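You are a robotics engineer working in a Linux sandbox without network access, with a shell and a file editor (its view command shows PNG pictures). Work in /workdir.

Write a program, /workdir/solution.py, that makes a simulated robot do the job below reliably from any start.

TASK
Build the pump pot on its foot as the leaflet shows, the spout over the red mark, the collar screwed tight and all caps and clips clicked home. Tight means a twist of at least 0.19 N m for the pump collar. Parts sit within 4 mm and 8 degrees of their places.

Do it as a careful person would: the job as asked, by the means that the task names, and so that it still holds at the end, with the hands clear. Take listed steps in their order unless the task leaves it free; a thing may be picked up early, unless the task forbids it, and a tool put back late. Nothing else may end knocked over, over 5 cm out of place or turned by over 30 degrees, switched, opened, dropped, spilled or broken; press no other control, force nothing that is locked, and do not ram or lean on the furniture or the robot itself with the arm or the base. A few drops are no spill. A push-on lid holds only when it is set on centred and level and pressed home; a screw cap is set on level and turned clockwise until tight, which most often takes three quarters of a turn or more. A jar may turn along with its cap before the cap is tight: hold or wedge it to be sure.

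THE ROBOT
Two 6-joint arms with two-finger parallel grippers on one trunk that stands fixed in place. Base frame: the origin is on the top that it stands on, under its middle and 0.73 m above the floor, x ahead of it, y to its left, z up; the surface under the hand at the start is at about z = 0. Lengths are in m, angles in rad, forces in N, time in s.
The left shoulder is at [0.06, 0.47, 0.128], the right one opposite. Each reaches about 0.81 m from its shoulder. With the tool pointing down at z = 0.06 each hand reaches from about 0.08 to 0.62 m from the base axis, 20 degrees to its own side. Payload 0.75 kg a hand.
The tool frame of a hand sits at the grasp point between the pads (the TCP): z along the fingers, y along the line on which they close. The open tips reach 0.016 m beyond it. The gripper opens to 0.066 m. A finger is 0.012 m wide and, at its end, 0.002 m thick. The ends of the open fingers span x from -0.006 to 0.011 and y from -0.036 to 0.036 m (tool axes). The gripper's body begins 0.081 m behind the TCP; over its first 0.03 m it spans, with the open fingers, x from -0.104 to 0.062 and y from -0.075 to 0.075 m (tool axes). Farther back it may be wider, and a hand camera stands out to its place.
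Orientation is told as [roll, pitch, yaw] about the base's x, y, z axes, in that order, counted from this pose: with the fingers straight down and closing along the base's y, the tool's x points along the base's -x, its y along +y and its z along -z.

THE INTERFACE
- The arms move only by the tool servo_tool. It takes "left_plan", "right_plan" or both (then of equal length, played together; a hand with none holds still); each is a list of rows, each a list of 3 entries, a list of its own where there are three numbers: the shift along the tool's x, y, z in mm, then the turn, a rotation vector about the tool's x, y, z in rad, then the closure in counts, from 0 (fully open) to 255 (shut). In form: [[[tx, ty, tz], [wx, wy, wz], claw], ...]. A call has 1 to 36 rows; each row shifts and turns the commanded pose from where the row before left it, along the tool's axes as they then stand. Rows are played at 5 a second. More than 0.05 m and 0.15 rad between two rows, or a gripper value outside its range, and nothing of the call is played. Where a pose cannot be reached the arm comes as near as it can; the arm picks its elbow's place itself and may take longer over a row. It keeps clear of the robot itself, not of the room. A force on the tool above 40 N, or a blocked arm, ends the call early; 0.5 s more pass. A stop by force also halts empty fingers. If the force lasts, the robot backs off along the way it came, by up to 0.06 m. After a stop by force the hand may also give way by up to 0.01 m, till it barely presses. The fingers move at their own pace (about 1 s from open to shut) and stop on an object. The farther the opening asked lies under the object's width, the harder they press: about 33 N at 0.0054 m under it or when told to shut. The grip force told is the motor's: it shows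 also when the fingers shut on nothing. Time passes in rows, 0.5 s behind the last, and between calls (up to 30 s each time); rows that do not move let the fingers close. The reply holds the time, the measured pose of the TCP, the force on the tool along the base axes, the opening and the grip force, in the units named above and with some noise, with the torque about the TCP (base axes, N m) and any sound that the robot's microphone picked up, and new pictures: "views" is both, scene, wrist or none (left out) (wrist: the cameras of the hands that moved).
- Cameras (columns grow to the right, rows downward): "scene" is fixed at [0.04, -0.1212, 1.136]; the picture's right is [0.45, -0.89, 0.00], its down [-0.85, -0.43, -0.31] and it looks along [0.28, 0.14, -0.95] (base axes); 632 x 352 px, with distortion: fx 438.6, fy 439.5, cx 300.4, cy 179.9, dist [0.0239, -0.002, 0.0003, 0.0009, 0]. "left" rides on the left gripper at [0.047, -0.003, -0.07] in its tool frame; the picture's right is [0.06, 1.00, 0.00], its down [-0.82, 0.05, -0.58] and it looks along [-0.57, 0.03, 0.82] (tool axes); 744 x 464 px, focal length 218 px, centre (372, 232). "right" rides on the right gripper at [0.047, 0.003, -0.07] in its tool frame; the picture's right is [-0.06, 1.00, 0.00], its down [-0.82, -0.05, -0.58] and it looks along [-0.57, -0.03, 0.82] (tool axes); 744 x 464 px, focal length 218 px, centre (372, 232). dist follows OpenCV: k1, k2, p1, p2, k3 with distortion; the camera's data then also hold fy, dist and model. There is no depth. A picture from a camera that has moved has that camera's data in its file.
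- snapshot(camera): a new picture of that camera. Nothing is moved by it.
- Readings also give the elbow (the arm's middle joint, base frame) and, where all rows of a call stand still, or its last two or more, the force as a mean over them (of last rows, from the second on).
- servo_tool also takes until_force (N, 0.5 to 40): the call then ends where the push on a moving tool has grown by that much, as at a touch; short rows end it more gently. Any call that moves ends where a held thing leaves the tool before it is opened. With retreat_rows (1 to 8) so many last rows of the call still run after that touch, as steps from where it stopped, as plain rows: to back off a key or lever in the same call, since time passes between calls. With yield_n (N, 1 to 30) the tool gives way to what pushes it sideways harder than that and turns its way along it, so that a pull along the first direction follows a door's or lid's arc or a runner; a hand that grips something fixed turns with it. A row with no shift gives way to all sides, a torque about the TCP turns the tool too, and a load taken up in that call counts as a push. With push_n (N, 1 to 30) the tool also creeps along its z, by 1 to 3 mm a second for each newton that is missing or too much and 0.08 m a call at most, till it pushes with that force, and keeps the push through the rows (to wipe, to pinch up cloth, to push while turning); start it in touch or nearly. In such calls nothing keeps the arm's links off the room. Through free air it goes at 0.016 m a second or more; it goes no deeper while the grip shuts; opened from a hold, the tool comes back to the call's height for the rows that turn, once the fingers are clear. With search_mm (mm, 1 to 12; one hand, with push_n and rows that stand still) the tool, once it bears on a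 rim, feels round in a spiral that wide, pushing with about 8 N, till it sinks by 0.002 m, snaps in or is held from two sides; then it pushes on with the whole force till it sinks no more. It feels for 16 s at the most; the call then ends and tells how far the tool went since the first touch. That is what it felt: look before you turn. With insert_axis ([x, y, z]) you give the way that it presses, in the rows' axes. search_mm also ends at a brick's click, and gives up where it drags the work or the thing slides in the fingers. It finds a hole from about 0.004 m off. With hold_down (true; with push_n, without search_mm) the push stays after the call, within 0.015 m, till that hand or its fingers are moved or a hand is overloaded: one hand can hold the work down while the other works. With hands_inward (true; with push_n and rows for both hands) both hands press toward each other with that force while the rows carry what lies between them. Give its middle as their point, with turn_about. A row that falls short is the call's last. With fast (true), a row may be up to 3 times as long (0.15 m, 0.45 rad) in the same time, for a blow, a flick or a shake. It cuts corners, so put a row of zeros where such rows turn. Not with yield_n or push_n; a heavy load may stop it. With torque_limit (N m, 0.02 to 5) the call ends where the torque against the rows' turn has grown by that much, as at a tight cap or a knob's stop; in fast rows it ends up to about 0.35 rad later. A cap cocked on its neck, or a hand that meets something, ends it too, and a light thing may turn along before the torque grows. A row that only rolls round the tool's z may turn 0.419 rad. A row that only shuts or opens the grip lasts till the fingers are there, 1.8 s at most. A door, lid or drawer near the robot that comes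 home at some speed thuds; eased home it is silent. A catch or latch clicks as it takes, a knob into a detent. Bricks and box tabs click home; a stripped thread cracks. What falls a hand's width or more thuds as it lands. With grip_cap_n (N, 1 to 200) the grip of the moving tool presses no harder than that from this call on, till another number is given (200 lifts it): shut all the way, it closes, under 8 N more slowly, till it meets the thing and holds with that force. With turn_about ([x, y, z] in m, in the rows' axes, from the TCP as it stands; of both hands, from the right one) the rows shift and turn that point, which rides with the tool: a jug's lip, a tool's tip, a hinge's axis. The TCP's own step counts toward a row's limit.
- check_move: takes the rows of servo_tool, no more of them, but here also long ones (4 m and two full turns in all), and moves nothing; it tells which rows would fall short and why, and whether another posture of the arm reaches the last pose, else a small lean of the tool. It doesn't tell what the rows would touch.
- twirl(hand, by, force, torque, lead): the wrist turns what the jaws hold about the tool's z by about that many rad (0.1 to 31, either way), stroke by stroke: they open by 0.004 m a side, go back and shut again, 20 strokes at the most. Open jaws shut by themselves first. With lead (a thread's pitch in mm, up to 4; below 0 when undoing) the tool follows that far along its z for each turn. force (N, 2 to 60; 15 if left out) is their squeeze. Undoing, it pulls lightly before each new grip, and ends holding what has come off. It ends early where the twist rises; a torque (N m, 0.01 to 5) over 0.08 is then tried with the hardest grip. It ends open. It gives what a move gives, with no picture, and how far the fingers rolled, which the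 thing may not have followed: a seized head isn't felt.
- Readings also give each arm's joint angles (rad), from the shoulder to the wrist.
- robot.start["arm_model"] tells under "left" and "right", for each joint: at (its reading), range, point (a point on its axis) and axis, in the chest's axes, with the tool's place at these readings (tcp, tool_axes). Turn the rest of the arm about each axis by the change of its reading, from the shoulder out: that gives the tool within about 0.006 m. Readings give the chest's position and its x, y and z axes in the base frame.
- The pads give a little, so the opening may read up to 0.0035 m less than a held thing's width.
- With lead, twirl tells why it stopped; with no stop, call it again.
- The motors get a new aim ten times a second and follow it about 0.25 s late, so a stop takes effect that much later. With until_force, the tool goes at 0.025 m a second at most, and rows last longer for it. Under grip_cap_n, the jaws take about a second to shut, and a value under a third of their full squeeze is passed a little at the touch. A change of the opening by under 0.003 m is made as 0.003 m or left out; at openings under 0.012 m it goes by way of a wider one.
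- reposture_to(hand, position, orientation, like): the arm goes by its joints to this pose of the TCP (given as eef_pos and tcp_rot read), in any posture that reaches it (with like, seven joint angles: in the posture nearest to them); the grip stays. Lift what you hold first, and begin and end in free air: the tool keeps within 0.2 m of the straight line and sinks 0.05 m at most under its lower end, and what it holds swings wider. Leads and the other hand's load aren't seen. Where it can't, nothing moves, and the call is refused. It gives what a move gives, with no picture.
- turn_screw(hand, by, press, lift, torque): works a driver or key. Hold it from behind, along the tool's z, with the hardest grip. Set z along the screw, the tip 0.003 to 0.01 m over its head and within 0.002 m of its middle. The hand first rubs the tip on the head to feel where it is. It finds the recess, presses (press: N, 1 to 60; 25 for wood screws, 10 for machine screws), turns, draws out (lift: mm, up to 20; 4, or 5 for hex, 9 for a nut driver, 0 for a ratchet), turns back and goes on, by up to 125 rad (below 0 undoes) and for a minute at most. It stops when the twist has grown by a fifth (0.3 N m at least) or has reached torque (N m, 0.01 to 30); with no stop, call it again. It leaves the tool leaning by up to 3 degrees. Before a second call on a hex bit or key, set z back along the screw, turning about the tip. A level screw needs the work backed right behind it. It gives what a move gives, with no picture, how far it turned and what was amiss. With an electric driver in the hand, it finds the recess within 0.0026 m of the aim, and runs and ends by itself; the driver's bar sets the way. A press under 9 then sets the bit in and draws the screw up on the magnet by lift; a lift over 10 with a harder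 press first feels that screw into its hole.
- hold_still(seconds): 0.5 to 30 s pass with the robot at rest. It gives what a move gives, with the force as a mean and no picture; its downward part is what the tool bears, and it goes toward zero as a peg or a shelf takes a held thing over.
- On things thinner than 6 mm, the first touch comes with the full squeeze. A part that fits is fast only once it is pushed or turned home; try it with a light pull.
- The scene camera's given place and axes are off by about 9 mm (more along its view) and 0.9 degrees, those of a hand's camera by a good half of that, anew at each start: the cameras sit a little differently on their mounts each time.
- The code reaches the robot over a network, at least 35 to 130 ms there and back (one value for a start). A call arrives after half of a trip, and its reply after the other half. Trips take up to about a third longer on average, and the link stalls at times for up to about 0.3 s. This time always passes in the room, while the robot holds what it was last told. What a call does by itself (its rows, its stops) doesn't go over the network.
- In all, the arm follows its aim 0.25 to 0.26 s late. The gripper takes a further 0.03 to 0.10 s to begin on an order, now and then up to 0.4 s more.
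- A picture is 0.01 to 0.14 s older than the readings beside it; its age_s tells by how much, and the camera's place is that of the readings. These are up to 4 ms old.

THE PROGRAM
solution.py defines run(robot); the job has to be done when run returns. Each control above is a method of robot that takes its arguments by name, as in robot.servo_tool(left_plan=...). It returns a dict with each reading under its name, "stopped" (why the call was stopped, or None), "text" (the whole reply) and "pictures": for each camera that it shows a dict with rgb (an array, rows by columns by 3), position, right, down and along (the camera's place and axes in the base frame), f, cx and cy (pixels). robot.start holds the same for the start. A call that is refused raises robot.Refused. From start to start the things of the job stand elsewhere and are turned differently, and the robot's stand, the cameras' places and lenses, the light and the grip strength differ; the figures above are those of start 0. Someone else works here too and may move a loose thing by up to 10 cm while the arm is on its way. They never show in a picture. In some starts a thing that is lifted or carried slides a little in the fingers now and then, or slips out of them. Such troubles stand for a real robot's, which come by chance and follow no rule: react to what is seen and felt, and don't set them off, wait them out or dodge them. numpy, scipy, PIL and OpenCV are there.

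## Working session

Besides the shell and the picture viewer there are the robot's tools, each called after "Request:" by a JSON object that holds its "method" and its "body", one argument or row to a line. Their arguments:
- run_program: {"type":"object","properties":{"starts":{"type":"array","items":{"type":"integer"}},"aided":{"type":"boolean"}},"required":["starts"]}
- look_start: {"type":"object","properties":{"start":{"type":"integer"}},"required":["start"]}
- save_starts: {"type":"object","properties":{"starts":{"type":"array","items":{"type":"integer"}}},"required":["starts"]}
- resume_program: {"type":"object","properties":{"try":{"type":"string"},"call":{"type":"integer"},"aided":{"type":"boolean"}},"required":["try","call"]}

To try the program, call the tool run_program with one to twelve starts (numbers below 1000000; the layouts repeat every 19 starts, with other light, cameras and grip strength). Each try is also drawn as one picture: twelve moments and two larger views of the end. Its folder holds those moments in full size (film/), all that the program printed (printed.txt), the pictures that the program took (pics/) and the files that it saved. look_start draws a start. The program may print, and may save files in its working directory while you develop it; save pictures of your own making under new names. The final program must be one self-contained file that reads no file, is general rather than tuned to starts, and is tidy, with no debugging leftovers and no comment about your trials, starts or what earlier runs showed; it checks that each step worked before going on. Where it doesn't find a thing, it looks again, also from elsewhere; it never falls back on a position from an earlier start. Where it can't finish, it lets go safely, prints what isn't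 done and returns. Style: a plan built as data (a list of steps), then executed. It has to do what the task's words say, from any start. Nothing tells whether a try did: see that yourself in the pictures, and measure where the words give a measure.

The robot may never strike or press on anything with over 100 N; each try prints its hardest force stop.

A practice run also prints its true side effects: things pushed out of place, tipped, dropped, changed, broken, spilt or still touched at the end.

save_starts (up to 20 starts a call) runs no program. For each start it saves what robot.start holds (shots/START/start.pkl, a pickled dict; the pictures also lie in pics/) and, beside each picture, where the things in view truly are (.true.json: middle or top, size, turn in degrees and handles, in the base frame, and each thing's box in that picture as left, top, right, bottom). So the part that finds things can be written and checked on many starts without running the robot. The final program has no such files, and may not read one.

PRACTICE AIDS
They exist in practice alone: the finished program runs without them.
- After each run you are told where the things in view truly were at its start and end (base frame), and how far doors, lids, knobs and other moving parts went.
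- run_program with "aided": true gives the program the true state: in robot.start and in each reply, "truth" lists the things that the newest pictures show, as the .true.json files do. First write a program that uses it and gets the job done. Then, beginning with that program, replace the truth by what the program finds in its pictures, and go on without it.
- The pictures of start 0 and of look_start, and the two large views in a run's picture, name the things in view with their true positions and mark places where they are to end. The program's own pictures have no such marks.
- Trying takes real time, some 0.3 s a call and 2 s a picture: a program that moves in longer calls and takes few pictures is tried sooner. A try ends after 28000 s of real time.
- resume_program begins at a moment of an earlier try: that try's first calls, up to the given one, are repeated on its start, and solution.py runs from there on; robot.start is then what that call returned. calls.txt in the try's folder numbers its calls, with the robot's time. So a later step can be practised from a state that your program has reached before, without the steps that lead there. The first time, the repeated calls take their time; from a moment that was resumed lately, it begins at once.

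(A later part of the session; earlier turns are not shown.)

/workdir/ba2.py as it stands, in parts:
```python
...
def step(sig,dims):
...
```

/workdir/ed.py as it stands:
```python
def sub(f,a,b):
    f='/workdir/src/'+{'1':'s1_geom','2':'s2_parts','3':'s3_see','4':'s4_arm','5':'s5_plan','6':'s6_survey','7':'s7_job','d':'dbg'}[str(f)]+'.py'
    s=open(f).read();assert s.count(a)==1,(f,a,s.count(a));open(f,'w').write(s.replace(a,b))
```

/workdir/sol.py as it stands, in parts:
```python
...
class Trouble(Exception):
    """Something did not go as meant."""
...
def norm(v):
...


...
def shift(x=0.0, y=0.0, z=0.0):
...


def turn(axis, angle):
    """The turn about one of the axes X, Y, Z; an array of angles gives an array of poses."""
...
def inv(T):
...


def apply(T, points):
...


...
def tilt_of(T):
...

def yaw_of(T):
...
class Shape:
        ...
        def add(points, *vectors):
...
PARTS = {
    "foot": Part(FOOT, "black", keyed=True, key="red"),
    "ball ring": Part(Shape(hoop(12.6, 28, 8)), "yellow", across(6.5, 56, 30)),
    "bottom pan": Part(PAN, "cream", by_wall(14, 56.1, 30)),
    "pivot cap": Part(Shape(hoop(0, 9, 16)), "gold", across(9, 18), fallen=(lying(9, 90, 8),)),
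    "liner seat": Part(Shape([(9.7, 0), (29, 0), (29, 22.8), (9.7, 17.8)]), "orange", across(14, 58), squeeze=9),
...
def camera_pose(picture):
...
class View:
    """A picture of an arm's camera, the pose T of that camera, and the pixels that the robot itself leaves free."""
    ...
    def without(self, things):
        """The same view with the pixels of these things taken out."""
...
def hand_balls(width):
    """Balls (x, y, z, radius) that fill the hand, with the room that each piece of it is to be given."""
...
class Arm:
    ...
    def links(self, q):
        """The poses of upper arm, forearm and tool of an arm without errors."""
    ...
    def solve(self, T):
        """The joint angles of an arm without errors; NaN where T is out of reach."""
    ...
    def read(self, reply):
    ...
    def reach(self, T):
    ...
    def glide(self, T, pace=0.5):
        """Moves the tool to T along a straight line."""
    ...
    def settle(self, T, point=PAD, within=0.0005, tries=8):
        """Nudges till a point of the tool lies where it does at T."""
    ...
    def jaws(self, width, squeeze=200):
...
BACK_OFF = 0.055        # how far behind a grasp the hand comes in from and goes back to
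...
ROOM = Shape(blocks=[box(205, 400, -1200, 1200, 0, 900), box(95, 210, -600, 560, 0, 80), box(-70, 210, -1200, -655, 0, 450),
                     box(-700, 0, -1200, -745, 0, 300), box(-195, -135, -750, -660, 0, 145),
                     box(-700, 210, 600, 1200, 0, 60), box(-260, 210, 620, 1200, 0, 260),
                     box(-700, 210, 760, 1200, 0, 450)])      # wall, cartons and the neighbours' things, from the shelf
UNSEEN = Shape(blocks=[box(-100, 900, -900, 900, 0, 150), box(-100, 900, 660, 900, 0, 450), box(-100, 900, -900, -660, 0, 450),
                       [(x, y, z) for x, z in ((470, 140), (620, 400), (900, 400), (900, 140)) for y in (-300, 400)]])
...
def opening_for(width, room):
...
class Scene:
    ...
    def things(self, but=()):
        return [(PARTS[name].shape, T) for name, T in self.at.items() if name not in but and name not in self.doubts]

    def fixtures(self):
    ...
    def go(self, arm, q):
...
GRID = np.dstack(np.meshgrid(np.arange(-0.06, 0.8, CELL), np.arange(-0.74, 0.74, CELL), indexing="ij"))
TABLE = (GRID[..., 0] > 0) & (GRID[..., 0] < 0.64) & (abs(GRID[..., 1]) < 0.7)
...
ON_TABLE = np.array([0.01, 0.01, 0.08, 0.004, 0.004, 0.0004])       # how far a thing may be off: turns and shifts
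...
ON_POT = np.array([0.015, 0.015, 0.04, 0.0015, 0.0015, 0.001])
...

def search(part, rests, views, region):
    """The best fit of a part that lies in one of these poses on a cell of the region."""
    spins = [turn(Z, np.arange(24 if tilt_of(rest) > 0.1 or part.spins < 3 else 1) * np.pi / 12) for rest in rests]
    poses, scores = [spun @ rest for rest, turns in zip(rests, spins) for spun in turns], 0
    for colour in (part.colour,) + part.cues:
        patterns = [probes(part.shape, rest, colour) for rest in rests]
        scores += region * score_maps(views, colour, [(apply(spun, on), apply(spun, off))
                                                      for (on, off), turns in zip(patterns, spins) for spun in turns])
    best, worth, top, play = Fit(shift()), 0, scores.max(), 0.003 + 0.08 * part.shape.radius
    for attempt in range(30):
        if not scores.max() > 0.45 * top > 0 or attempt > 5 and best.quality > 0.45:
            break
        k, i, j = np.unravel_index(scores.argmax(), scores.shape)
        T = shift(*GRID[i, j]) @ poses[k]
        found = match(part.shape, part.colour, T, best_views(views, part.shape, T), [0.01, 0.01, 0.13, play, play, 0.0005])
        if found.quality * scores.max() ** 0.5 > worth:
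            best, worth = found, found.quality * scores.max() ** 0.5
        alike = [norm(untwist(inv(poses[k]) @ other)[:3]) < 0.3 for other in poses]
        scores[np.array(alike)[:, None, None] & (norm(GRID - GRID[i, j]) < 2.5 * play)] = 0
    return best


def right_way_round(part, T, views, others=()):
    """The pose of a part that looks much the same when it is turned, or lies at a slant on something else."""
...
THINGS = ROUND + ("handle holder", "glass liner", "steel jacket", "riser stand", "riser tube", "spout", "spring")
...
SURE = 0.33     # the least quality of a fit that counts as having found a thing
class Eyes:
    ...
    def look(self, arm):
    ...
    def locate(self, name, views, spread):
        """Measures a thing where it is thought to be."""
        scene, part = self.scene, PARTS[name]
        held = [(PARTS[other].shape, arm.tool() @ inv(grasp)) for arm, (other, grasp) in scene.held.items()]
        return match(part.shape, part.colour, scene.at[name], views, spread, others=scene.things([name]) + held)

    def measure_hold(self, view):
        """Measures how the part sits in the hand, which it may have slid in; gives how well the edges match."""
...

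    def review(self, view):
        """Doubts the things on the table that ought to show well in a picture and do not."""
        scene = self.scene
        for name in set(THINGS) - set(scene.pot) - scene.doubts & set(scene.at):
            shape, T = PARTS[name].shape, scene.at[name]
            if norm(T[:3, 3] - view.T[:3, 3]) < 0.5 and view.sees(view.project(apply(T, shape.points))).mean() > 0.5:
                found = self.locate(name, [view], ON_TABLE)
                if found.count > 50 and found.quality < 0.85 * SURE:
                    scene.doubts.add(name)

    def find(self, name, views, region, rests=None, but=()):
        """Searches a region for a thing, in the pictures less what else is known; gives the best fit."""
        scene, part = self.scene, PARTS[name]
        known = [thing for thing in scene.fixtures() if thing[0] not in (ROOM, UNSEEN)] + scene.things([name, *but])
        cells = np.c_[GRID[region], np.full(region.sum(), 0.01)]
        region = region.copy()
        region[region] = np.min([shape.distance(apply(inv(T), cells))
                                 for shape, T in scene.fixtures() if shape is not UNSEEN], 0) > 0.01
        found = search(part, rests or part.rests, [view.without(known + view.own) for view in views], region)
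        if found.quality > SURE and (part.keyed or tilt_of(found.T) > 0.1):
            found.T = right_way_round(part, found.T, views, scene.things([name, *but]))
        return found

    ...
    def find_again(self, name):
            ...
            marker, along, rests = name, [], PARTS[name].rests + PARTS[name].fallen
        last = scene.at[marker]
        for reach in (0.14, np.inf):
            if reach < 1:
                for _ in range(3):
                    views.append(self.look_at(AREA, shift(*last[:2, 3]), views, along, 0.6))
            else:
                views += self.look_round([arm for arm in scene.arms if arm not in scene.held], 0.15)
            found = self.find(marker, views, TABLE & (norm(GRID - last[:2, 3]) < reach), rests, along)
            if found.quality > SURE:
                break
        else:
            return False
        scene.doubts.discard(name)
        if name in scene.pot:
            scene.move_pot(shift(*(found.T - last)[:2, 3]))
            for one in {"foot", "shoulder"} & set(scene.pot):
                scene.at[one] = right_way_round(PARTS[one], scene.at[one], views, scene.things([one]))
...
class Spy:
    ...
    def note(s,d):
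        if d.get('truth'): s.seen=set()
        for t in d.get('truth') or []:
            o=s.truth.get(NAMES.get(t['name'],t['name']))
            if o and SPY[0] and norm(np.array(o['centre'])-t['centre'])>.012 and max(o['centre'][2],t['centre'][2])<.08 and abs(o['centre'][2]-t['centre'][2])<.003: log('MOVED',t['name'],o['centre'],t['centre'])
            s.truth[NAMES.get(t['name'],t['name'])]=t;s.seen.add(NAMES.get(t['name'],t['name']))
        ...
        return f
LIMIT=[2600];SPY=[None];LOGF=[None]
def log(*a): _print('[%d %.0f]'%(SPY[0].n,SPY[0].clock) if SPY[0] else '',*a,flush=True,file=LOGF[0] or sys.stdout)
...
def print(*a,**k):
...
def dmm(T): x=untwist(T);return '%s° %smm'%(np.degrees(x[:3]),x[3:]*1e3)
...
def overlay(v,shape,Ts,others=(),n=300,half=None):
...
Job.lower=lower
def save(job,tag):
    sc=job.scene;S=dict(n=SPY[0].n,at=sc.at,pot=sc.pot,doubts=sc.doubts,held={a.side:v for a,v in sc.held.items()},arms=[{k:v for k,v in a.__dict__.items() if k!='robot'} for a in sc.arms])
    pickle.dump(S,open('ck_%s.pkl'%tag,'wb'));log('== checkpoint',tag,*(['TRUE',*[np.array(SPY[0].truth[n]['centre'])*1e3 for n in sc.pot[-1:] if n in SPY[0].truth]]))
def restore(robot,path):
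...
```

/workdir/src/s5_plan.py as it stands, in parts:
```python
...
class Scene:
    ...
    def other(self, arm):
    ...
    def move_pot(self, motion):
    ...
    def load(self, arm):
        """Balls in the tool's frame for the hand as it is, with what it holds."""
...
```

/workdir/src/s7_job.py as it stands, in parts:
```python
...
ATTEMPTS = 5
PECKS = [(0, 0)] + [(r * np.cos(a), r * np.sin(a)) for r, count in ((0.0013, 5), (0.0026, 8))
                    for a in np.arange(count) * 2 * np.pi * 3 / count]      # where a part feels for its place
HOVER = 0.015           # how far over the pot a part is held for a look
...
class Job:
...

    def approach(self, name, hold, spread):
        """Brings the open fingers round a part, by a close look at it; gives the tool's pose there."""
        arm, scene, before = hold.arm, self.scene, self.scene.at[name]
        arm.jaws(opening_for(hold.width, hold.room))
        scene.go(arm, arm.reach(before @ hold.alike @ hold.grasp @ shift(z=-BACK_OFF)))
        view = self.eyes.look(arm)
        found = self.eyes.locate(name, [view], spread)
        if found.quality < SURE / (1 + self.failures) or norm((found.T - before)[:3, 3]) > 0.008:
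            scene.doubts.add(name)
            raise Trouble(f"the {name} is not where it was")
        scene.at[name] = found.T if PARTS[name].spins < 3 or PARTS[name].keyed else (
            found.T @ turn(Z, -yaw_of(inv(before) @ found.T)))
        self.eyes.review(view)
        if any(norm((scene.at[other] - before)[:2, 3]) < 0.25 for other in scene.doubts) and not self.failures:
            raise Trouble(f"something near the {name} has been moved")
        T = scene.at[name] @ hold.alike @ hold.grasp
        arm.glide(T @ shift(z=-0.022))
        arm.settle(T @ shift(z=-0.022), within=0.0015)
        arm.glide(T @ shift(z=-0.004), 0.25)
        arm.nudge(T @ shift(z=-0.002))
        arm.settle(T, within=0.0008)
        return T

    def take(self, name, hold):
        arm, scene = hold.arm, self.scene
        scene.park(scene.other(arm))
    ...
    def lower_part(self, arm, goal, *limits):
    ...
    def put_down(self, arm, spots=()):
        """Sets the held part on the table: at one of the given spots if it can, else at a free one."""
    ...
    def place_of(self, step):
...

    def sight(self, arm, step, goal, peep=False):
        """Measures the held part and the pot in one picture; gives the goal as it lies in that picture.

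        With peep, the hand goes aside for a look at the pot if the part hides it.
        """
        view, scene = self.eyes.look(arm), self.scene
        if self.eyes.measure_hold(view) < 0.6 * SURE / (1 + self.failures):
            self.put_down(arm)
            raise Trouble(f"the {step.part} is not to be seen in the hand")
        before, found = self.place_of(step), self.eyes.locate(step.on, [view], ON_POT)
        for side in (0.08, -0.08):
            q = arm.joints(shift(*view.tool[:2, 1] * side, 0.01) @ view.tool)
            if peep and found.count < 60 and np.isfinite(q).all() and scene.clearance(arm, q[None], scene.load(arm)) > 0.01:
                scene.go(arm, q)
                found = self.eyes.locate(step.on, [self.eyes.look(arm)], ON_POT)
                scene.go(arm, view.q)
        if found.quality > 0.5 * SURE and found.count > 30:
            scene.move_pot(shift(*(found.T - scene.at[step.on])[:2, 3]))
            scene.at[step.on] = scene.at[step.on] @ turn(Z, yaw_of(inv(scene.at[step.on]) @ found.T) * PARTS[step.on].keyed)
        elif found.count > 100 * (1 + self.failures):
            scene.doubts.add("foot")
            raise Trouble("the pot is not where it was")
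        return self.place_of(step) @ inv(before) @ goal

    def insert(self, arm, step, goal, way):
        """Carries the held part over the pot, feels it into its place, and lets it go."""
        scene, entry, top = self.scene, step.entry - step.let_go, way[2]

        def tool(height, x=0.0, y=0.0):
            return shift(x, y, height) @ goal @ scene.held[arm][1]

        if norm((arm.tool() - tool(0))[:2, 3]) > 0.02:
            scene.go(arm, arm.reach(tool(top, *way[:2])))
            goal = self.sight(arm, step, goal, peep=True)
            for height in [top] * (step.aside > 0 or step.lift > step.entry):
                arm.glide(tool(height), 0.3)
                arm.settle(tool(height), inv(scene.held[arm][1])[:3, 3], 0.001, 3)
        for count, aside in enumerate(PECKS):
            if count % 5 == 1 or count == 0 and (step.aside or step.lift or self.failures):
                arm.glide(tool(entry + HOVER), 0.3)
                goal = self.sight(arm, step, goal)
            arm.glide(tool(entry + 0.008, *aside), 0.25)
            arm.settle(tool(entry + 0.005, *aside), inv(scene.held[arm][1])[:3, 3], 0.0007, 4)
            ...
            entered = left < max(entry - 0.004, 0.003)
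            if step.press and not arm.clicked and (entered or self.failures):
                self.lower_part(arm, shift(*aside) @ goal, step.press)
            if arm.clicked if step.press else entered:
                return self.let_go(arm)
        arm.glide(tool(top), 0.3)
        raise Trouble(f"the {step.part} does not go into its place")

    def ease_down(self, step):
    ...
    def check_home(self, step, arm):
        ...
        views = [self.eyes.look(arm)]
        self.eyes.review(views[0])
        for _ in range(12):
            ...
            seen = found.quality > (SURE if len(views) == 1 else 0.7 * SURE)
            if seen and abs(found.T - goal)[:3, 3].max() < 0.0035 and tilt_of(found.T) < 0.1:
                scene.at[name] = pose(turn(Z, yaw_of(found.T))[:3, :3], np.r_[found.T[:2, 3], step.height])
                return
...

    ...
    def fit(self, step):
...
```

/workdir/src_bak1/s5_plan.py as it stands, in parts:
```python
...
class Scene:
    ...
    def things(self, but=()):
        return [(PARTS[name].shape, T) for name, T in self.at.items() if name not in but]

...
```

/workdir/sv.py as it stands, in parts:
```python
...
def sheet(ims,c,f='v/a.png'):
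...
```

```bash
cd /workdir && for s in 0 2 3 5 8 10 12 13; do echo "-- $s"; sed -n '1,/===== 8/p' runs/031_start$s/log.txt | grep "=====\|] lower\|heard" | sed 's/^\[[0-9]* \([0-9]*\)\]/\1/; s/===== [0-9]* fit/\n/; s/F \[.* \([-0-9.]*\) *\]/F\1/; s/  */ /g' | tr '\n' ' ' | sed 's/  */ /g' | fold -w 220; echo; done
```

```text
-- 0
0 ===== 0 survey 89 ball ring 154 lower 4 [0.1 0.4 0.2] F10.3 159 bottom pan 194 lower 4 [ 0.3 0.2 -0.5] F6.7 199 pivot cap 240 >> heard: snap 240 lower 4 [ 0.4 0.1 -0.2] F11.3 244 liner seat 280 lower 4 [ 0.9 -0.5 -2.3]
 F9.4 285 glass liner 325 lower 4 [ 1. -2.5 -0.5] F9.8 330 steel jacket 367 lower 3 [ 4.4 -4.3 2.2] F15.5 453 lower 4 [-1.4 -1.7 -0.1] F13.2 458 trim band 502 lower 4 [-1.1 0.8 -0.1] F1.3 508 neck seal 
-- 2
0 ===== 0 survey 91 ball ring 154 lower 4 [ 0.1 -0.7 0.9] F10.4 159 bottom pan 196 lower 4 [ 0.6 -1.4 0.3] F6.6 201 pivot cap 244 lower 4 [0. 1. 1.5] F8.4 245 >> heard: snap 245 lower 25 [0.1 0.8 0.4] F5.8 249 liner seat
 292 lower 4 [ 0.2 -0.1 -1.2] F7.2 297 glass liner 327 lower 4 [ 0.6 -0.1 0.3] F10.9 333 steel jacket 400 lower 4 [ 1. -0.6 0.1] F7.4 406 trim band 448 lower 4 [ 2.5 1. -0.3] F3.9 453 neck seal 
-- 3
0 ===== 0 survey 93 ball ring 155 lower 4 [ 0.7 -0.4 0.4] F13.5 160 bottom pan 194 lower 4 [ 0.6 -1.2 -1. ] F9.9 199 pivot cap 229 lower 4 [ 0.1 -0.4 9.2] F7.2 246 >> heard: snap 246 lower 4 [-0.4 -1.1 -0.3] F12.3 250 li
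ner seat 286 lower 4 [-0.1 -0.3 -2.3] F8.1 292 glass liner 329 lower 4 [-1.1 1. -0.1] F7.3 334 steel jacket 405 lower 4 [-0.6 -1.1 19.6] F6.7 410 trim band 453 lower 4 [1. 0.6 0.2] F2.5 459 neck seal 
-- 5
0 ===== 0 survey 91 ball ring 151 lower 4 [0.3 0.5 0.9] F8.8 156 bottom pan 199 lower 4 [ 0. -1.3 -0.5] F7.3 204 pivot cap 241 >> heard: snap 241 lower 4 [-0.1 0.6 -0.1] F9.5 246 liner seat 291 lower 4 [ 0.1 -0.2 -1.5] F
12.8 296 glass liner 337 lower 4 [ 0.6 -0.6 0.1] F12.8 342 steel jacket 411 lower 4 [ 1.4 -1.5 0.6] F9.1 416 trim band 471 lower 4 [ 0. -0.1 0.5] F0.3 473 >> heard: thud 477 neck seal 
-- 8
0 ===== 0 survey 88 ball ring 148 lower 4 [ 0.4 -0.5 0.7] F11.1 153 bottom pan 186 lower 4 [-0.1 -0.9 -1.6] F11.5 190 pivot cap 224 lower 4 [0.5 1.4 8.5] F7.3 233 lower 4 [0.5 2. 9.9] F8.6 248 lower 4 [ 0.2 -0.1 0.8] F 2
51 >> heard: snap 251 lower 25 [0.3 0.4 0.1] F7.3 254 liner seat 294 lower 4 [ 0.4 -0.3 -1.6] F13.5 299 glass liner 342 lower 4 [ 1.6 -1.3 0.6] F7.3 346 steel jacket 399 lower 4 [-0.7 -0.2 -0.1] F8.8 403 trim band 452 lo
wer 4 [ 0.5 1.4 -1.7] F2.3 457 neck seal 
-- 10
0 ===== 0 survey 87 ball ring 146 lower 3 [2.7 1.3 3.2] F7.6 182 lower 4 [0.2 1.3 0.2] F12.2 186 bottom pan 226 lower 4 [-0.1 -0.4 -0.6] F8.2 231 pivot cap 267 >> heard: snap 267 lower 4 [0.1 0.7 1.2] F 271 liner seat 30
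8 lower 4 [ 1. -1.6 -1.1] F 312 glass liner 345 lower 4 [-0.1 -0.1 0.9] F10.1 349 steel jacket 410 lower 4 [0. 0.1 0.5] F 415 trim band 456 lower 4 [ 0.2 -0.2 -0.4] F 460 neck seal 
-- 12
0 ===== 0 survey 90 ball ring 147 lower 4 [ 0. -0.6 1.1] F12.7 152 bottom pan 186 lower 4 [-0. -1.4 -0. ] F7.8 191 pivot cap 221 lower 4 [ 0.2 -1.2 9.2] F10.6 232 lower 4 [-0.6 0.6 9.2] F7.7 242 >> heard: snap 242 lower 
4 [ 0.4 1.2 -0. ] F5.7 246 liner seat 281 lower 4 [-0.7 -0. -2.2] F9.6 286 glass liner 320 lower 4 [ 0.1 -0. 0.2] F10.5 325 steel jacket 386 lower 4 [ 0. -0.7 18.7] F8.1 391 trim band 431 lower 4 [ 0.1 -0.4 -0.5] F2.1 43
6 neck seal 
-- 13
0 ===== 0 survey 89 ball ring 153 lower 4 [ 0.1 -0.7 5.3] F8.4 163 lower 4 [-1.1 -0.9 5.2] F7.5 179 lower 4 [1. 0.8 0.5] F8.1 184 bottom pan 224 lower 4 [ 1.5 -0.5 -2.5] F12.2 229 pivot cap 310 >> heard: snap 310 lower 4
 [-0.4 0.3 0.1] F14.6 314 liner seat 347 lower 4 [0.8 0.1 2.5] F8.7 352 glass liner 389 lower 4 [ 0.9 -0.3 -0.1] F6.6 394 steel jacket 442 lower 3 [ 3.3 0.8 -0.8] F10.5 502 lower 4 [-0.7 3.6 0.2] F 507 trim band 550 lowe
r 4 [0.5 0.1 0.1] F2.4 555 neck seal 
```

```bash
cd /workdir && ./lg 031_start3 "795 1101" | grep -v "] find\|review $" | sed -n '9,30p' | cut -c1-150; sed -n '/===== 6/,/===== 7/p' runs/031_start3/log.txt | grep "   at \|settle" | tail -12;  sed -n '/===== 6/,/===== 7/p' runs/031_start12/log.txt | grep "   at \|settle\|check_home" | tail -12|cut -c1-150; sed -n '/===== 3/,/===== 4/p' runs/031_start8/log.txt | grep "   at \|settle\|sight" | cut -c1-170
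```

```text
[795 1101] fit check_home riser tube  m0.60 c0.24 n86 moved [ 0.7 -5.7 -0. ]° [-0.8 -0.7 -6.8]mm mid [348.   60.  159.7] tilt 5.8 true [352.  60. 119.
[795 1101] fit check_home riser tube  m0.49 c0.17 n86 moved [ 0.2 -5.7  0. ]° [ 0.7  0.2 -7.7]mm mid [349.4  61.  166.8] tilt 5.7 true [352.  60. 119.
[795 1101] fit check_home riser tube  m0.58 c0.21 n69 moved [-1.8 -0.4  0. ]° [  1.7  -1.3 -15. ]mm mid [350.5  59.4 167.5] tilt 1.9 true [352.  60. 1
[795 1101] fit check_home riser tube  m0.35 c0.19 n169 moved [ 4.   2.1 -0. ]° [ 0.  -2.4 -7.2]mm mid [348.8  58.3 183.3] tilt 4.5 true [352.  60. 119
[795 1101] fit check_home riser tube  m0.22 c0.10 n252 moved [ 1.2  4.6 -0. ]° [ 0.9  0.1 -1.5]mm mid [349.6  60.8 197. ] tilt 4.8 true [352.  60. 119
[795 1101] fit check_home riser tube  m0.19 c0.11 n266 moved [-4.7 -1.1  0. ]° [ 1.4  0.1 -7.2]mm mid [350.2  60.9 199.3] tilt 4.8 true [352.  60. 119
[795 1101] fit check_home riser tube  m0.17 c0.09 n277 moved [ 2.4 -0.7  0. ]° [ -0.4   0.3 -12.4]mm mid [348.4  61.  202.1] tilt 2.5 true [352.  60. 
[795 1101] fit check_home riser tube  m0.04 c0.03 n283 moved [ 3.2 -0.6 -0. ]° [ 0.  -0.9 -0.2]mm mid [348.8  59.9 222.3] tilt 3.3 true [352.  60. 119
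[795 1101] fit check_home riser tube  m0.04 c0.03 n279 moved [1.6 0.7 0. ]° [ 0.4 -1.4 -0.3]mm mid [349.2  59.3 230.2] tilt 1.7 true [352.  60. 119.] 
[795 1101] fit check_home riser tube  m0.03 c0.04 n286 moved [ 0.8  0.9 -0. ]° [-0.   0.8 -0.3]mm mid [348.7  61.6 238.2] tilt 1.2 true [352.  60. 119
[798 1110] fit check_home riser tube  m0.85 c0.87 n100 moved [0.2 0.1 0. ]° [-0.5 -0.9  0.1]mm mid [348.3  59.9 118.6] tilt 0.2 true [352.  60. 119.] 
[798 1110] fit check_home riser tube  m0.95 c0.79 n103 moved [ 0.5  1.4 -0. ]° [-1.2 -0.8  7.4]mm mid [347.6  60.  125.9] tilt 1.5 true [352.  60. 119
[798 1110] == checkpoint 10 TRUE [352.  60. 119.]
[798 1110] ===== 11 fit spout
[869 1219] !! fit spout: the riser tube is nowhere to be seen
[940 1340] !! fit spout: the riser tube is nowhere to be seen
[1009 1452] !! fit spout: the riser tube is nowhere to be seen
[1078 1565] !! fit spout: the riser tube is nowhere to be seen
[1146 1678] !! fit spout: the riser tube is nowhere to be seen
[1146 1678] !! GAVE UP 11 fit spout
[270 350] settle [ 1.3 -0.2  0.5] 0.3°
[274 354] settle [-0.2 -0.5  0.1] 0.1°
[295 388] settle [1.4 1.  6.8] 1.0°
[304 399] settle [-1.1  0.8 -0.9] 0.3°
[305 400]    at [ 0.9 -1.8 26.9] 0.5° F [ 0.7 -0.9  1.8] w3.0
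[306 401]    at [ 0.2 -1.3 25.5] 0.2° F [0.5 0.  1.4] w3.0
[307 402]    at [ 0.2 -0.1 22.7] 0.1° F [ 0.4 -0.6  1.5] w3.0
[308 403]    at [ 0.4 -0.9 21. ] 0.2° F [-0.2 -0.5  4.2] w3.0
[309 404]    at [-0.6 -1.1 19.9] 0.2° F [-1.1  1.5  7.1] w3.0
[310 405]    at [-0.6 -1.1 19.6] 0.2° F [-2.1  2.5  6.7] w3.0
[272 340] settle [1.8 0.6 1.5] 0.5°
[276 344] settle [-0.7  0.1 -1.1] 0.7°
[291 371] settle [-0.2  1.4  0.7] 0.1°
[299 381] settle [ 0.9 -1.9 -0.6] 0.4°
[300 382]    at [ 0.8 -1.  25.8] 0.2° F [ 5.6 -4.8 -0.7] w3.0
[301 383]    at [ 0.7 -0.5 24.9] 0.3° F [ 5.9 -4.1  0.2] w3.0
[302 383]    at [ 1.3 -0.9 25. ] 0.5° F [ 4.  -4.1 -0.6] w3.0
[303 384]    at [ 0.9 -0.4 21.2] 0.3° F [0.  0.7 2. ] w3.0
[304 385]    at [ 0.7 -0.5 19.5] 0.3° F [-1.2 -1.   5.5] w3.0
[305 386]    at [ 0.  -0.7 18.7] 0.3° F [-1.6  0.9  8.1] w3.0
[310 391] fit check_home steel jacket  m0.93 c0.92 n164 moved [-0.2 -0.1  0. ]° [-1.  -1.2 -0.3]mm mid [333.4  71.2  85.2] tilt 0.2 true [332.  69.  8
[310 391] fit check_home steel jacket  m0.93 c0.92 n164 moved [-0.6  0.   0. ]° [-1.1 -1.5 -0.3]mm mid [333.3  70.9  85.2] tilt 0.6 true [332.  69.  8
[137 204] settle [ 0.2 -0.4 -0.7] 0.2°
[142 208] settle [ 0.2  0.5 -1. ] 0.1°
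[151 217] fit sight pivot cap hand m0.83 c0.86 n112 moved [-0.1  0.   0. ]° [-0.2 -0.   0.4]mm mid [357.8 -20.4  57.6] tilt 0.5 true [350. -23.  58.] 2 123.0
[151 217] fit sight pivot cap hand m0.83 c0.86 n112 moved [-0.1 -0.   0. ]° [-0.3 -0.   0.6]mm mid [357.9 -20.2  57.5] tilt 0.6 true [350. -23.  58.] 2 123.0
[151 217] fit sight bottom pan  m0.64 c0.85 n847 moved [-0.2  0.3  0. ]° [ 0.7  0.6 -0.1]mm mid [357.  -21.1  29.9] tilt 0.3 true [350. -24.  30.] 0 -158.0
[154 220] settle [-0.3  0.3  0.7] 0.4°
[155 221]    at [-1.  -0.4 13.5] 0.4° F [-1.7 -2.4  0.8] w16.8
[156 222]    at [ 0.5  1.  12.1] 0.3° F [0.4 1.2 3. ] w16.8
[157 223]    at [0.6 1.  9.9] 0.3° F [0.1 0.6 2.4] w16.8
[158 224]    at [0.7 1.4 8.6] 0.3° F [-0.2 -0.3  6.6] w16.8
[159 224]    at [0.5 1.4 8.5] 0.5° F [-2.1 -2.   7.3] w16.8
[162 227] fit sight pivot cap hand m0.82 c0.85 n113 moved [-0.1 -0.   0. ]° [ 0.   0.  -0.1]mm mid [356.5 -22.4  49.6] tilt 0.6 true [349. -25.  50.] 1 123.0
[162 227] fit sight pivot cap hand m0.82 c0.85 n113 moved [-0.2 -0.   0. ]° [ 0.   0.  -0.1]mm mid [356.5 -22.5  49.6] tilt 0.6 true [349. -25.  50.] 1 123.0
[162 227] fit sight bottom pan  m0.65 c0.85 n874 moved [-0.1  0.3 -0. ]° [ 0.3  0.2 -0.1]mm mid [357.2 -20.9  29.9] tilt 0.3 true [350. -24.  30.] 0 -158.0
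[167 231] settle [ 0.2 -1.2 -2.3] 0.6°
[168 232]    at [ 0.5  1.1 13.1] 0.2° F [1.  0.7 1.9] w16.8
[169 233]    at [ 0.6  1.9 10.3] 0.3° F [1.  1.3 2. ] w16.8
[170 233]    at [0.5 2.  9.9] 0.2° F [-0.9 -0.2  8.6] w16.8
[175 238] settle [-0.5  0.3 -1.6] 0.2°
[176 239]    at [ 0.8  1.9 14.9] 0.6° F [ 3.8  7.8 -2. ] w16.8
[177 239]    at [ 0.9  0.7 14.5] 0.3° F [ 5.   6.4 -1.5] w16.8
[178 240]    at [-0.  -0.9 13.1] 0.1° F [ 3.9  7.5 -0.3] w16.8
[179 241]    at [ 0.7 -0.7 12.6] 0.5° F [1.5 1.4 1.8] w16.8
[180 242]    at [ 0.2 -1.5 11.8] 0.2° F [-2.9 -5.1  0.5] w16.8
[181 243]    at [ 0.1 -1.5 10.8] 0.1° F [-2.7 -4.9  0.7] w16.8
[182 244]    at [ 0.5 -0.2  9.3] 0.2° F [-0.6 -1.1  1.6] w16.8
[183 244]    at [1.3 1.1 8.4] 0.6° F [1.2 1.2 1.5] w16.8
[184 245]    at [0.2 0.1 6.1] 0.1° F [-1.3  0.2  1.4] w16.8
[185 246]    at [ 0.1 -0.3  2.5] 0.2° F [2.8 4.2 3. ] w16.8
[186 247]    at [ 0.2 -0.1  1. ] 0.2° F [1.5 1.9 6.8] w16.8
[187 248]    at [ 0.2 -0.1  0.8] 0.2° F [2.  2.4 8. ] w16.8
[188 248]    at [0.4 0.7 0.9] 0.4° F [-0.2 -0.5  4.4] w16.8
[189 249]    at [0.4 0.6 0.9] 0.4° F [0.1 0.1 5.7] w16.8
[190 250]    at [0.4 0.6 0.8] 0.4° F [0.8 1.  8.7] w16.8
[191 251]    at [0.3 0.4 0.1] 0.3° F [ 0.4 -1.1  7.3] w16.8
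```

```bash
cd /workdir && export OMP_NUM_THREADS=1 && python - <<'E'
from ed import sub
# things / doubts
sub(5,"for name, T in self.at.items() if name not in but and name not in self.doubts]","for name, T in self.at.items() if name not in but]")
sub(6,"spread, others=scene.things([name]) + held)","spread,\n                     others=scene.things([name, *scene.doubts - {\"foot\"}]) + held)")
sub(6,"""        known = [thing for thing in scene.fixtures() if thing[0] not in (ROOM, UNSEEN)] + scene.things([name, *but])
""","""        others = scene.things([name, *along, *scene.doubts])
        known = [thing for thing in scene.fixtures() if thing[0] not in (ROOM, UNSEEN)] + others
        riders = [(PARTS[one].shape, inv(scene.at[name]) @ scene.at[one]) for one in along if one != name]
""")
sub(6,'''def find(self, name, views, region, rests=None, but=()):
        """Searches a region for a thing, in the pictures less what else is known; gives the best fit."""''','''def find(self, name, views, region, rests=None, along=()):
        """Searches a region for a thing and those that go along with it, in the pictures less what else is known."""''')
sub(6,"[view.without(known + view.own) for view in views], region)","[view.without(known + view.own) for view in views], region, riders)")
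sub(6,"right_way_round(part, found.T, views, scene.things([name, *but]))","right_way_round(part, found.T, views, others)")
sub(6,'''def search(part, rests, views, region):
    """The best fit of a part that lies in one of these poses on a cell of the region."""''','''def search(part, rests, views, region, riders):
    """The best fit of a part that lies in one of these poses on a cell of the region, under its riders."""''')
sub(6,"[0.01, 0.01, 0.13, play, play, 0.0005])","[0.01, 0.01, 0.13, play, play, 0.0005],\n                      others=[(shape, T @ at) for shape, at in riders])")
sub(6,"""            found = self.find(marker, views, TABLE & (norm(GRID - last[:2, 3]) < reach), rests, along)
""","""            found = self.locate(marker, views[:3], ON_TABLE)
            if found.quality < 1.4 * SURE:
                found = self.find(marker, views, TABLE & (norm(GRID - last[:2, 3]) < reach), rests, along)
""")
# review
sub(6,"def review(self, view):","def review(self, view, but):")
sub(6,"set(THINGS) - set(scene.pot) - scene.doubts & set(scene.at):","set(THINGS) - {but, *scene.pot} - scene.doubts & set(scene.at):")
sub(7,"self.eyes.review(views[0])","self.eyes.review(views[0], name)")
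s=open('src/s7_job.py').read()
a=s.index("    def approach(");b=s.index("        arm.glide(T @ shift(z=-0.004), 0.25)")
s=s[:a]+'''    def confirm(self, name, hold, spread, least):
        """Measures a part from the hand that is coming for it; gives the tool's pose at the grasp, and the view."""
        scene, before, view = self.scene, self.scene.at[name], self.eyes.look(hold.arm)
        found = self.eyes.locate(name, [view], spread)
        if found.quality < least / (1 + self.failures) or norm((found.T - before)[:3, 3]) > 0.008:
            scene.doubts.add(name)
            raise Trouble(f"the {name} is not where it was")
        round_part = PARTS[name].spins > 2 and not PARTS[name].keyed
        scene.at[name] = found.T @ turn(Z, -yaw_of(inv(before) @ found.T) * round_part)
        return scene.at[name] @ hold.alike @ hold.grasp, view

    def approach(self, name, hold, spread):
        """Brings the open fingers round a part, by two close looks at it; gives the tool's pose there."""
        arm, scene = hold.arm, self.scene
        arm.jaws(opening_for(hold.width, hold.room))
        scene.go(arm, arm.reach(scene.at[name] @ hold.alike @ hold.grasp @ shift(z=-BACK_OFF)))
        T, view = self.confirm(name, hold, spread, SURE)
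        self.eyes.review(view, name)
        if any(norm((scene.at[other] - T)[:2, 3]) < 0.25 for other in scene.doubts) and not self.failures:
            raise Trouble(f"something near the {name} has been moved")
        arm.glide(T @ shift(z=-0.022))
        arm.settle(T @ shift(z=-0.022), within=0.0015)
        T, _ = self.confirm(name, hold, spread / 2, 0.7 * SURE)
'''+s[b:]
a=s.index("    def sight(");b=s.index("        if found.quality > 0.5 * SURE and found.count > 30:")
s=s[:a]+'''    def sight(self, arm, step, goal):
        """Measures the held part and the pot in one picture; gives the goal as it lies in that picture."""
        view, scene = self.eyes.look(arm), self.scene
        if self.eyes.measure_hold(view) < 0.6 * SURE / (1 + self.failures):
            self.put_down(arm)
            raise Trouble(f"the {step.part} is not to be seen in the hand")
        before, found = self.place_of(step), self.eyes.locate(step.on, [view], ON_POT)
'''+s[b:]
open('src/s7_job.py','w').write(s)
sub(7,"goal = self.sight(arm, step, goal, peep=True)","goal = self.sight(arm, step, goal)")
sub(7,"""        arm.settle(T, within=0.0008)
""","""        arm.settle(T, within=0.0008)
        if norm((arm.tool() - T)[:3, 3]) > 0.005:
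            scene.doubts.add(name)
            raise Trouble(f"the fingers do not get round the {name}")
""")
sub(7,"""PECKS = [(0, 0)] + [(r * np.cos(a), r * np.sin(a)) for r, count in ((0.0013, 5), (0.0026, 8))
                    for a in np.arange(count) * 2 * np.pi * 3 / count]      # where a part feels for its place""",
"""PECKS = [(r * np.cos(a), r * np.sin(a)) for r, count in ((0, 1), (0.0013, 5), (0, 1), (0.0026, 8))
         for a in np.arange(count) * 2 * np.pi * 3 / count]     # where a part feels for its place""")
sub(7,"""            if step.press and not arm.clicked and (entered or self.failures):
                self.lower_part(arm, shift(*aside) @ goal, step.press)
""","""            if step.press and not arm.clicked and (entered or count == 6):
                self.lower_part(arm, shift(*aside) @ goal, step.press)
            elif entered and left > 0.004 and not step.press and not step.let_go:
                self.lower_part(arm, shift(*aside) @ goal, 11, 0.001)
""")
sub(7,"""        arm.glide(tool(top), 0.3)
        raise""","""        arm.glide(tool(top), 0.3)
        scene.doubts.add("foot")
        raise""")
sub(7,"tilt_of(found.T) < 0.1:","tilt_of(found.T) < 0.12:")
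# dev: carry on after a false alarm
sub('d',"def save(job,tag):","""_check=Job.check_home
def check_home(s,step,arm):
    try: _check(s,step,arm)
    except Trouble as e:
        t=SPY[0].truth.get(step.part);G=s.place_of(step);m=apply(G,PARTS[step.part].shape.middle)
        if t and abs(t['centre'][2]-m[2])<.004 and norm(np.array(t['centre'])-m)<.015:
            print('FALSE ALARM',e);s.scene.at[step.part]=G;s.scene.doubts.discard(step.part)
        else: raise
Job.check_home=check_home
def save(job,tag):""")
sub('d',"if o and SPY[0] and norm(np.array(o['centre'])-t['centre'])>.012 and max(o['centre'][2],t['centre'][2])<.08","if o and SPY[0] and norm(np.array(o['centre'])-t['centre'])>.012 and (max(o['centre'][2],t['centre'][2])<.03 or t['name'] in('wide glass liner','pot shoulder','carrying handle','tube stand','steel jacket') and t['centre'][2]<.075)")
sub('d',"LIMIT=[2600]","LIMIT=[2100]")
E
cat src/s[0-9]*.py src/dbg.py > sol.py; grep -n "things(" src/s[67]*.py; timeout 300 python kin.py 1 | cut -c1-80
```

```text
src/s6_survey.py:254:        things = [(other, inv(at) @ T) for other, at in scene.things(but) + scene.room[1:]
src/s6_survey.py:281:                     others=scene.things([name, *scene.doubts - {"foot"}]) + held)
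src/s6_survey.py:290:            return match(PARTS[name].shape, PARTS[name].colour, T, [view], spread, pad, self.scene.things())
src/s6_survey.py:328:        others = scene.things([name, *along, *scene.doubts])
src/s6_survey.py:424:                scene.at[one] = right_way_round(PARTS[one], scene.at[one], views, scene.things([one]))
src/s7_job.py:233:            costs = scene.rate(arm, tools, 0.002, UP * start, scene.things([step.part]), 0.001) + 2 * side ** 2 + lean ** 2
1 1 ball ring    OK  f0 ['l 1.4 p0'] gap 8 t35 cpu 0.7
1 2 bottom pan   OK  f0 ['l 1.2 p0'] gap 16 t73 cpu 0.9
1 3 pivot cap    OK  f0 ['l 1.2 p0'] gap 15 t114 cpu 0.8
1 4 liner seat   OK  f0 ['l 1.4 p0'] gap 15 t149 cpu 0.7
1 5 glass liner  OK  f0 ['l 1.3 p15'] gap 20 t184 cpu 0.5
1 6 steel jacket OK  f0 ['l 2.9 p15'] gap 22 t240 cpu 1.2
1 7 trim band    OK  f0 ['l 1.2 p0'] gap 16 t283 cpu 0.4
1 8 neck seal    OK  f0 ['l 2.0 p15'] gap 15 t320 cpu 0.6
1 9 shoulder     OK  f0 ['r 2.4 p45'] gap 28 t367 cpu 1.1
1 10 riser tube   OK  f0 ['r 3.0 p60'] gap 15 t415 cpu 1.6
1 11 spout        OK  f0 ['r 3.4 p52', 'l 1.5 p0'] gap 2 t502 cpu 2.7
1 12 bellows      OK  f0 ['r 2.7 p30'] gap 16 t549 cpu 0.7
1 13 spring       OK  f0 ['r 2.2 p30'] gap 23 t590 cpu 0.9
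1 14 push plate   OK  f0 ['r 2.2 p45'] gap 11 t633 cpu 0.8
1 15 collar       OK  f0 ['l 1.9 p15'] gap 21 t680 cpu 0.8
1 16 collar       OK  f0 [] gap 12 t877 cpu 1.6
1 17 press cap    OK  f0 ['r 2.9 p45'] gap 15 t923 cpu 0.6
1 18 handle       OK  f0 ['l 1.6 p25'] gap 27 t971 cpu 1.1
1 19 handle       OK  f0 [] gap 22 t1033 cpu 6.3
```

```bash
cd /workdir && export OMP_NUM_THREADS=1 && python - <<'E'
from ed import sub
sub(6,"""spread,
                     others=scene.things([name, *scene.doubts - {"foot"}]) + held)""","""spread, others=scene.things([name, *scene.doubts]) + held)""")
E
cat src/s[0-9]*.py src/dbg.py > sol.py; ls runs/031_start5/ | head -30; ls runs/031_start5/pics | wc -l; ls runs/031_start5/pics | sed -n '100,130p' | tr '\n' ' '; cat runs/031_start5/pics/$(ls runs/031_start5/pics | sed -n '100,101p' | grep -v true | grep json | head -1); sed -n '356,368p' runs/031_start5/calls.txt | cut -c1-150; cat rp.py
```

```text
calls.txt
ck_0.pkl
ck_1.pkl
ck_2.pkl
ck_3.pkl
ck_4.pkl
ck_5.pkl
ck_6.pkl
ck_7.pkl
film
film.png
fits
log.txt
pics
printed.txt
solution.py
330
376_left.png 381_left.json 381_left.png 399_left.json 399_left.png 402_left.json 402_left.png 405_left.json 405_left.png 408_right.json 408_right.png 414_left.json 414_left.png 417_left.json 417_left.png 420_left.json 420_left.png 423_left.json 423_left.png 426_left.json 426_left.png 429_left.json 429_left.png 433_left.json 433_left.png 436_left.json 436_left.png 439_left.json 439_left.png 442_left.json 442_left.png {"position": [0.2625, 0.0682, 0.2588], "right": [-0.2141, 0.9765, 0.0249], "down": [0.7738, 0.154, 0.6144], "along": [0.5961, 0.1509, -0.7886], "f": 217.9, "cx": 372.0, "cy": 232.0, "age_s": 0.02}356 473.2 s check_move
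357 475.8 s servo_tool
358 476.6 s servo_tool
359 477.3 s check_move
360 479.3 s servo_tool
361 480.1 s servo_tool
362 480.4 s check_move
363 487.4 s servo_tool
364 488.2 s servo_tool
365 488.5 s check_move
366 492.1 s servo_tool
367 492.9 s servo_tool
368 493.5 s check_move
# replay of saved fits
import sol,pickle,glob,cv2,numpy as np,os
from sol import *
def arm_of(d):
    a=Arm.__new__(Arm);a.side=d['side'];a.sign=-1 if a.side=='left' else 1;a.shoulder=np.array([.06,-.47*a.sign,.128]);a.errors=d['errors'];a.mount=d['mount'];a.table=d['table'];a.q=d['q'];a.width=d['width'];return a
def view_of(folder,d):
    return View(dict(rgb=cv2.imread(folder+'/v%s.png'%d['tag']),f=d['f'],cx=d['centre'][0]+.5,cy=d['centre'][1]+.5),arm_of(d),d['balls'])
def loadfit(p):
    n,T,vs,spread,frame,others,R,t=pickle.load(open(p,'rb'))
    return n,T,[view_of(os.path.dirname(p),d) for d in vs],spread,frame,[(PARTS[k].shape,a) for k,a in others if k in PARTS],R,t
```

```bash
cd /workdir && export OMP_NUM_THREADS=1 && cat >> rp.py <<'E'
import json
def job_at(run,ck):
    class R: start={};Refused=Exception
    cwd=os.getcwd();os.chdir('/tmp');job=restore(R(),os.path.join(cwd,'runs',run,'ck_%s.pkl'%ck));os.chdir(cwd);sol.SPY[0]=None;sol.LOGF[0]=None;return job
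def pic_view(job,path,width=.012):
    d=json.load(open(path+'.json'));arm=job.scene.arms[path.endswith('right')];d['rgb']=cv2.imread(path+'.png')[...,::-1].copy()
    arm.q=arm.solve(camera_pose(d)@inv(arm.mount));arm.width=width;o=job.scene.other(arm)
    balls=[np.column_stack(one.balls(one.q, hand_balls(one.width))) for one in (arm, o)]
    return View(d,arm,balls[0][:4])
def pics_after(run,call,n):
    L=sorted((int(os.path.basename(p).split('_')[0]),p[:-4]) for p in glob.glob('runs/%s/pics/*.png'%run));return [p for k,p in L if k>call][:n]
E
cat > t11.py <<'E'
from rp import *
for run,ck in (('031_start5',7),('031_start2',7),('031_start8',7),('031_start3',10)):
    job=job_at(run,ck);sc=job.scene;n=pickle.load(open('runs/%s/ck_%d.pkl'%(run,ck),'rb'))['n']
    V=[pic_view(job,p) for p in pics_after(run,n,3)];T0=sc.at['trim band'].copy();sc.doubts=set()
    f=job.eyes.locate('trim band',V,ON_TABLE);print(run,'locate',f.quality,f.count,(f.T-T0)[:3,3]*1e3)
    sc.move_pot(shift(.04,-.05));t0=time.time()
    f=job.eyes.find('trim band',V,TABLE&(norm(GRID-sc.at['foot'][:2,3])<.14),[shift(z=T0[2,3])],sc.pot);print('   find',f.quality,f.count,(f.T-T0)[:3,3]*1e3,time.time()-t0)
    sc.move_pot(shift(*(f.T-sc.at['trim band'])[:2,3]))
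    for one in {"foot", "shoulder"} & set(sc.pot):
        print('   ',one,dmm(inv(sc.at[one])@right_way_round(PARTS[one], sc.at[one], V, sc.things([one]))))
E
python t11.py
```

```text
031_start5 locate 0.10297111666503256 138 [ 1.4 -0.4 -0.1]
   find 0.2931638798170988 134 [31.8 17.6 -0. ] 1.0980448722839355
    foot [ -0.    0.  -90.3]° [-0.1 -0.   0. ]mm
031_start2 locate 0.09724921209548201 144 [ 1.7 -1.5 -0. ]
   find 0.13467861052365263 73 [ 60.7 -28.5   0.1] 0.6321661472320557
    foot [  0.   -0.  148.7]° [0.1 0.  0. ]mm
031_start8 locate 0.46955583129380807 238 [ 0.6 -0.4  0.1]
   find 0.4578809549681518 200 [ 0.6 -0.4  0.1] 0.4739491939544678
    foot [ -0.   -0.  146.7]° [ 0. -0.  0.]mm
031_start3 locate 0.0005439518296836673 26 [ 2.5 -3.3 -0.1]
   find 0.0011817271883166898 81 [ 32.1 -11.6  -0. ] 0.6957411766052246
    foot [-0.  0.  0.]° [0. 0. 0.]mm
    shoulder [ 0.  0. -0.]° [0. 0. 0.]mm
```

```bash
cd /workdir && export OMP_NUM_THREADS=1 && cat > t12.py <<'E'
from rp import *
from sv import sheet
ims=[]
for run,ck in (('031_start5',7),('031_start2',7),('031_start3',10)):
    job=job_at(run,ck);sc=job.scene;n=pickle.load(open('runs/%s/ck_%d.pkl'%(run,ck),'rb'))['n']
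    V=[pic_view(job,p) for p in pics_after(run,n,4)];T0=sc.at['trim band'].copy();sc.doubts=set()
    ims+=[overlay(v,PARTS['trim band'].shape,[T0],sc.things(['trim band']),n=330,half=.16) for v in V]
sheet(ims,4)
E
python t12.py
```

```text
(no output)
```

View /workdir/v/a.png

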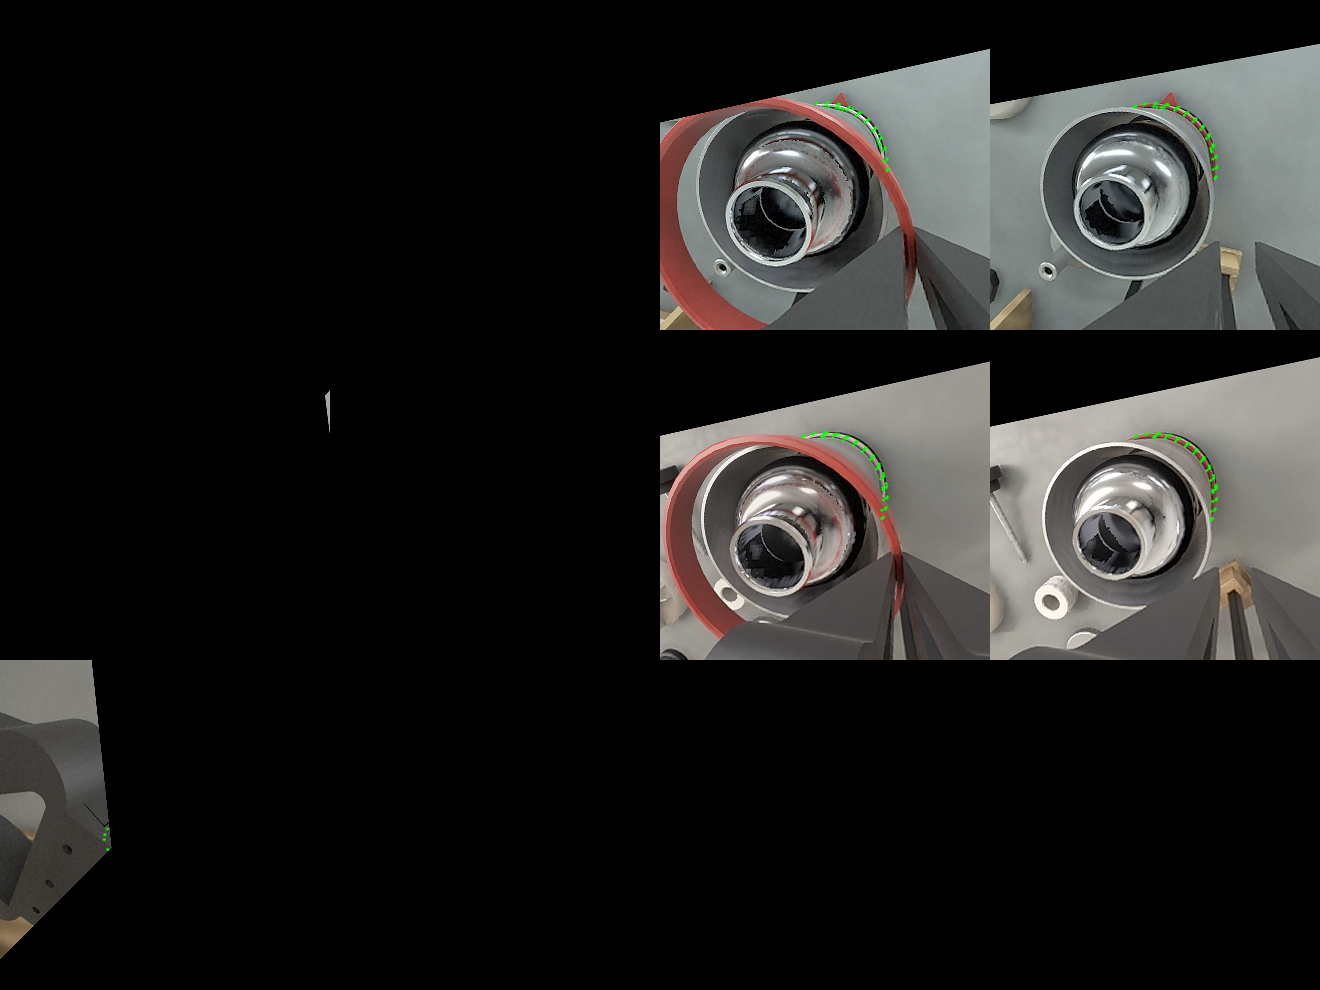

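```bash
cd /workdir && export OMP_NUM_THREADS=1 && cat >> rp.py <<'E'
def pics_after_ck(job,run,n):
    L=pics_after(run,0,9999);cams=[(a.links(a.q)[2]@a.mount)[:3,3] for a in job.scene.arms if abs(a.q-a.home).max()>.1]
    k=max(i for i,p in enumerate(L) if min(norm(np.array(json.load(open(p+'.json'))['position'])-c) for c in cams)<.0006);return L[k+1:k+1+n]
E
sed -i 's/pics_after(run,n,\([34]\))/pics_after_ck(job,run,\1)/' t11.py t12.py; python t11.py; python t12.py
```

```text
031_start5 locate 0.6533020934159999 584 [ 0.4 -1.   0.4]
   find 0.6543276232546799 557 [ 0.5 -1.   0.4] 0.27387046813964844
    foot [ 0.  0. -0.]° [-0.  -0.4 -0. ]mm
031_start2 locate 0.6227779491862165 532 [-0.1  0.5  0.1]
   find 0.6283375876511553 520 [-0.2  0.5  0.1] 0.2732832431793213
    foot [0.  0.  1.7]° [-0. -0. -0.]mmTraceback (most recent call last):
  File "/workdir/t11.py", line 4, in <module>
    V=[pic_view(job,p) for p in pics_after_ck(job,run,3)];T0=sc.at['trim band'].copy();sc.doubts=set()
                                ~~~~~~~~~~~~~^^^^^^^^^^^
  File "/workdir/rp.py", line 24, in pics_after_ck
    k=max(i for i,p in enumerate(L) if min(norm(np.array(json.load(open(p+'.json'))['position'])-c) for c in cams)<.0006);return L[k+1:k+1+n]
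ValueError: max() iterable argument is empty
Traceback (most recent call last):
  File "/workdir/t12.py", line 6, in <module>
    V=[pic_view(job,p) for p in pics_after_ck(job,run,4)];T0=sc.at['trim band'].copy();sc.doubts=set()
                                ~~~~~~~~~~~~~^^^^^^^^^^^
  File "/workdir/rp.py", line 24, in pics_after_ck
    k=max(i for i,p in enumerate(L) if min(norm(np.array(json.load(open(p+'.json'))['position'])-c) for c in cams)<.0006);return L[k+1:k+1+n]
ValueError: max() iterable argument is empty
```

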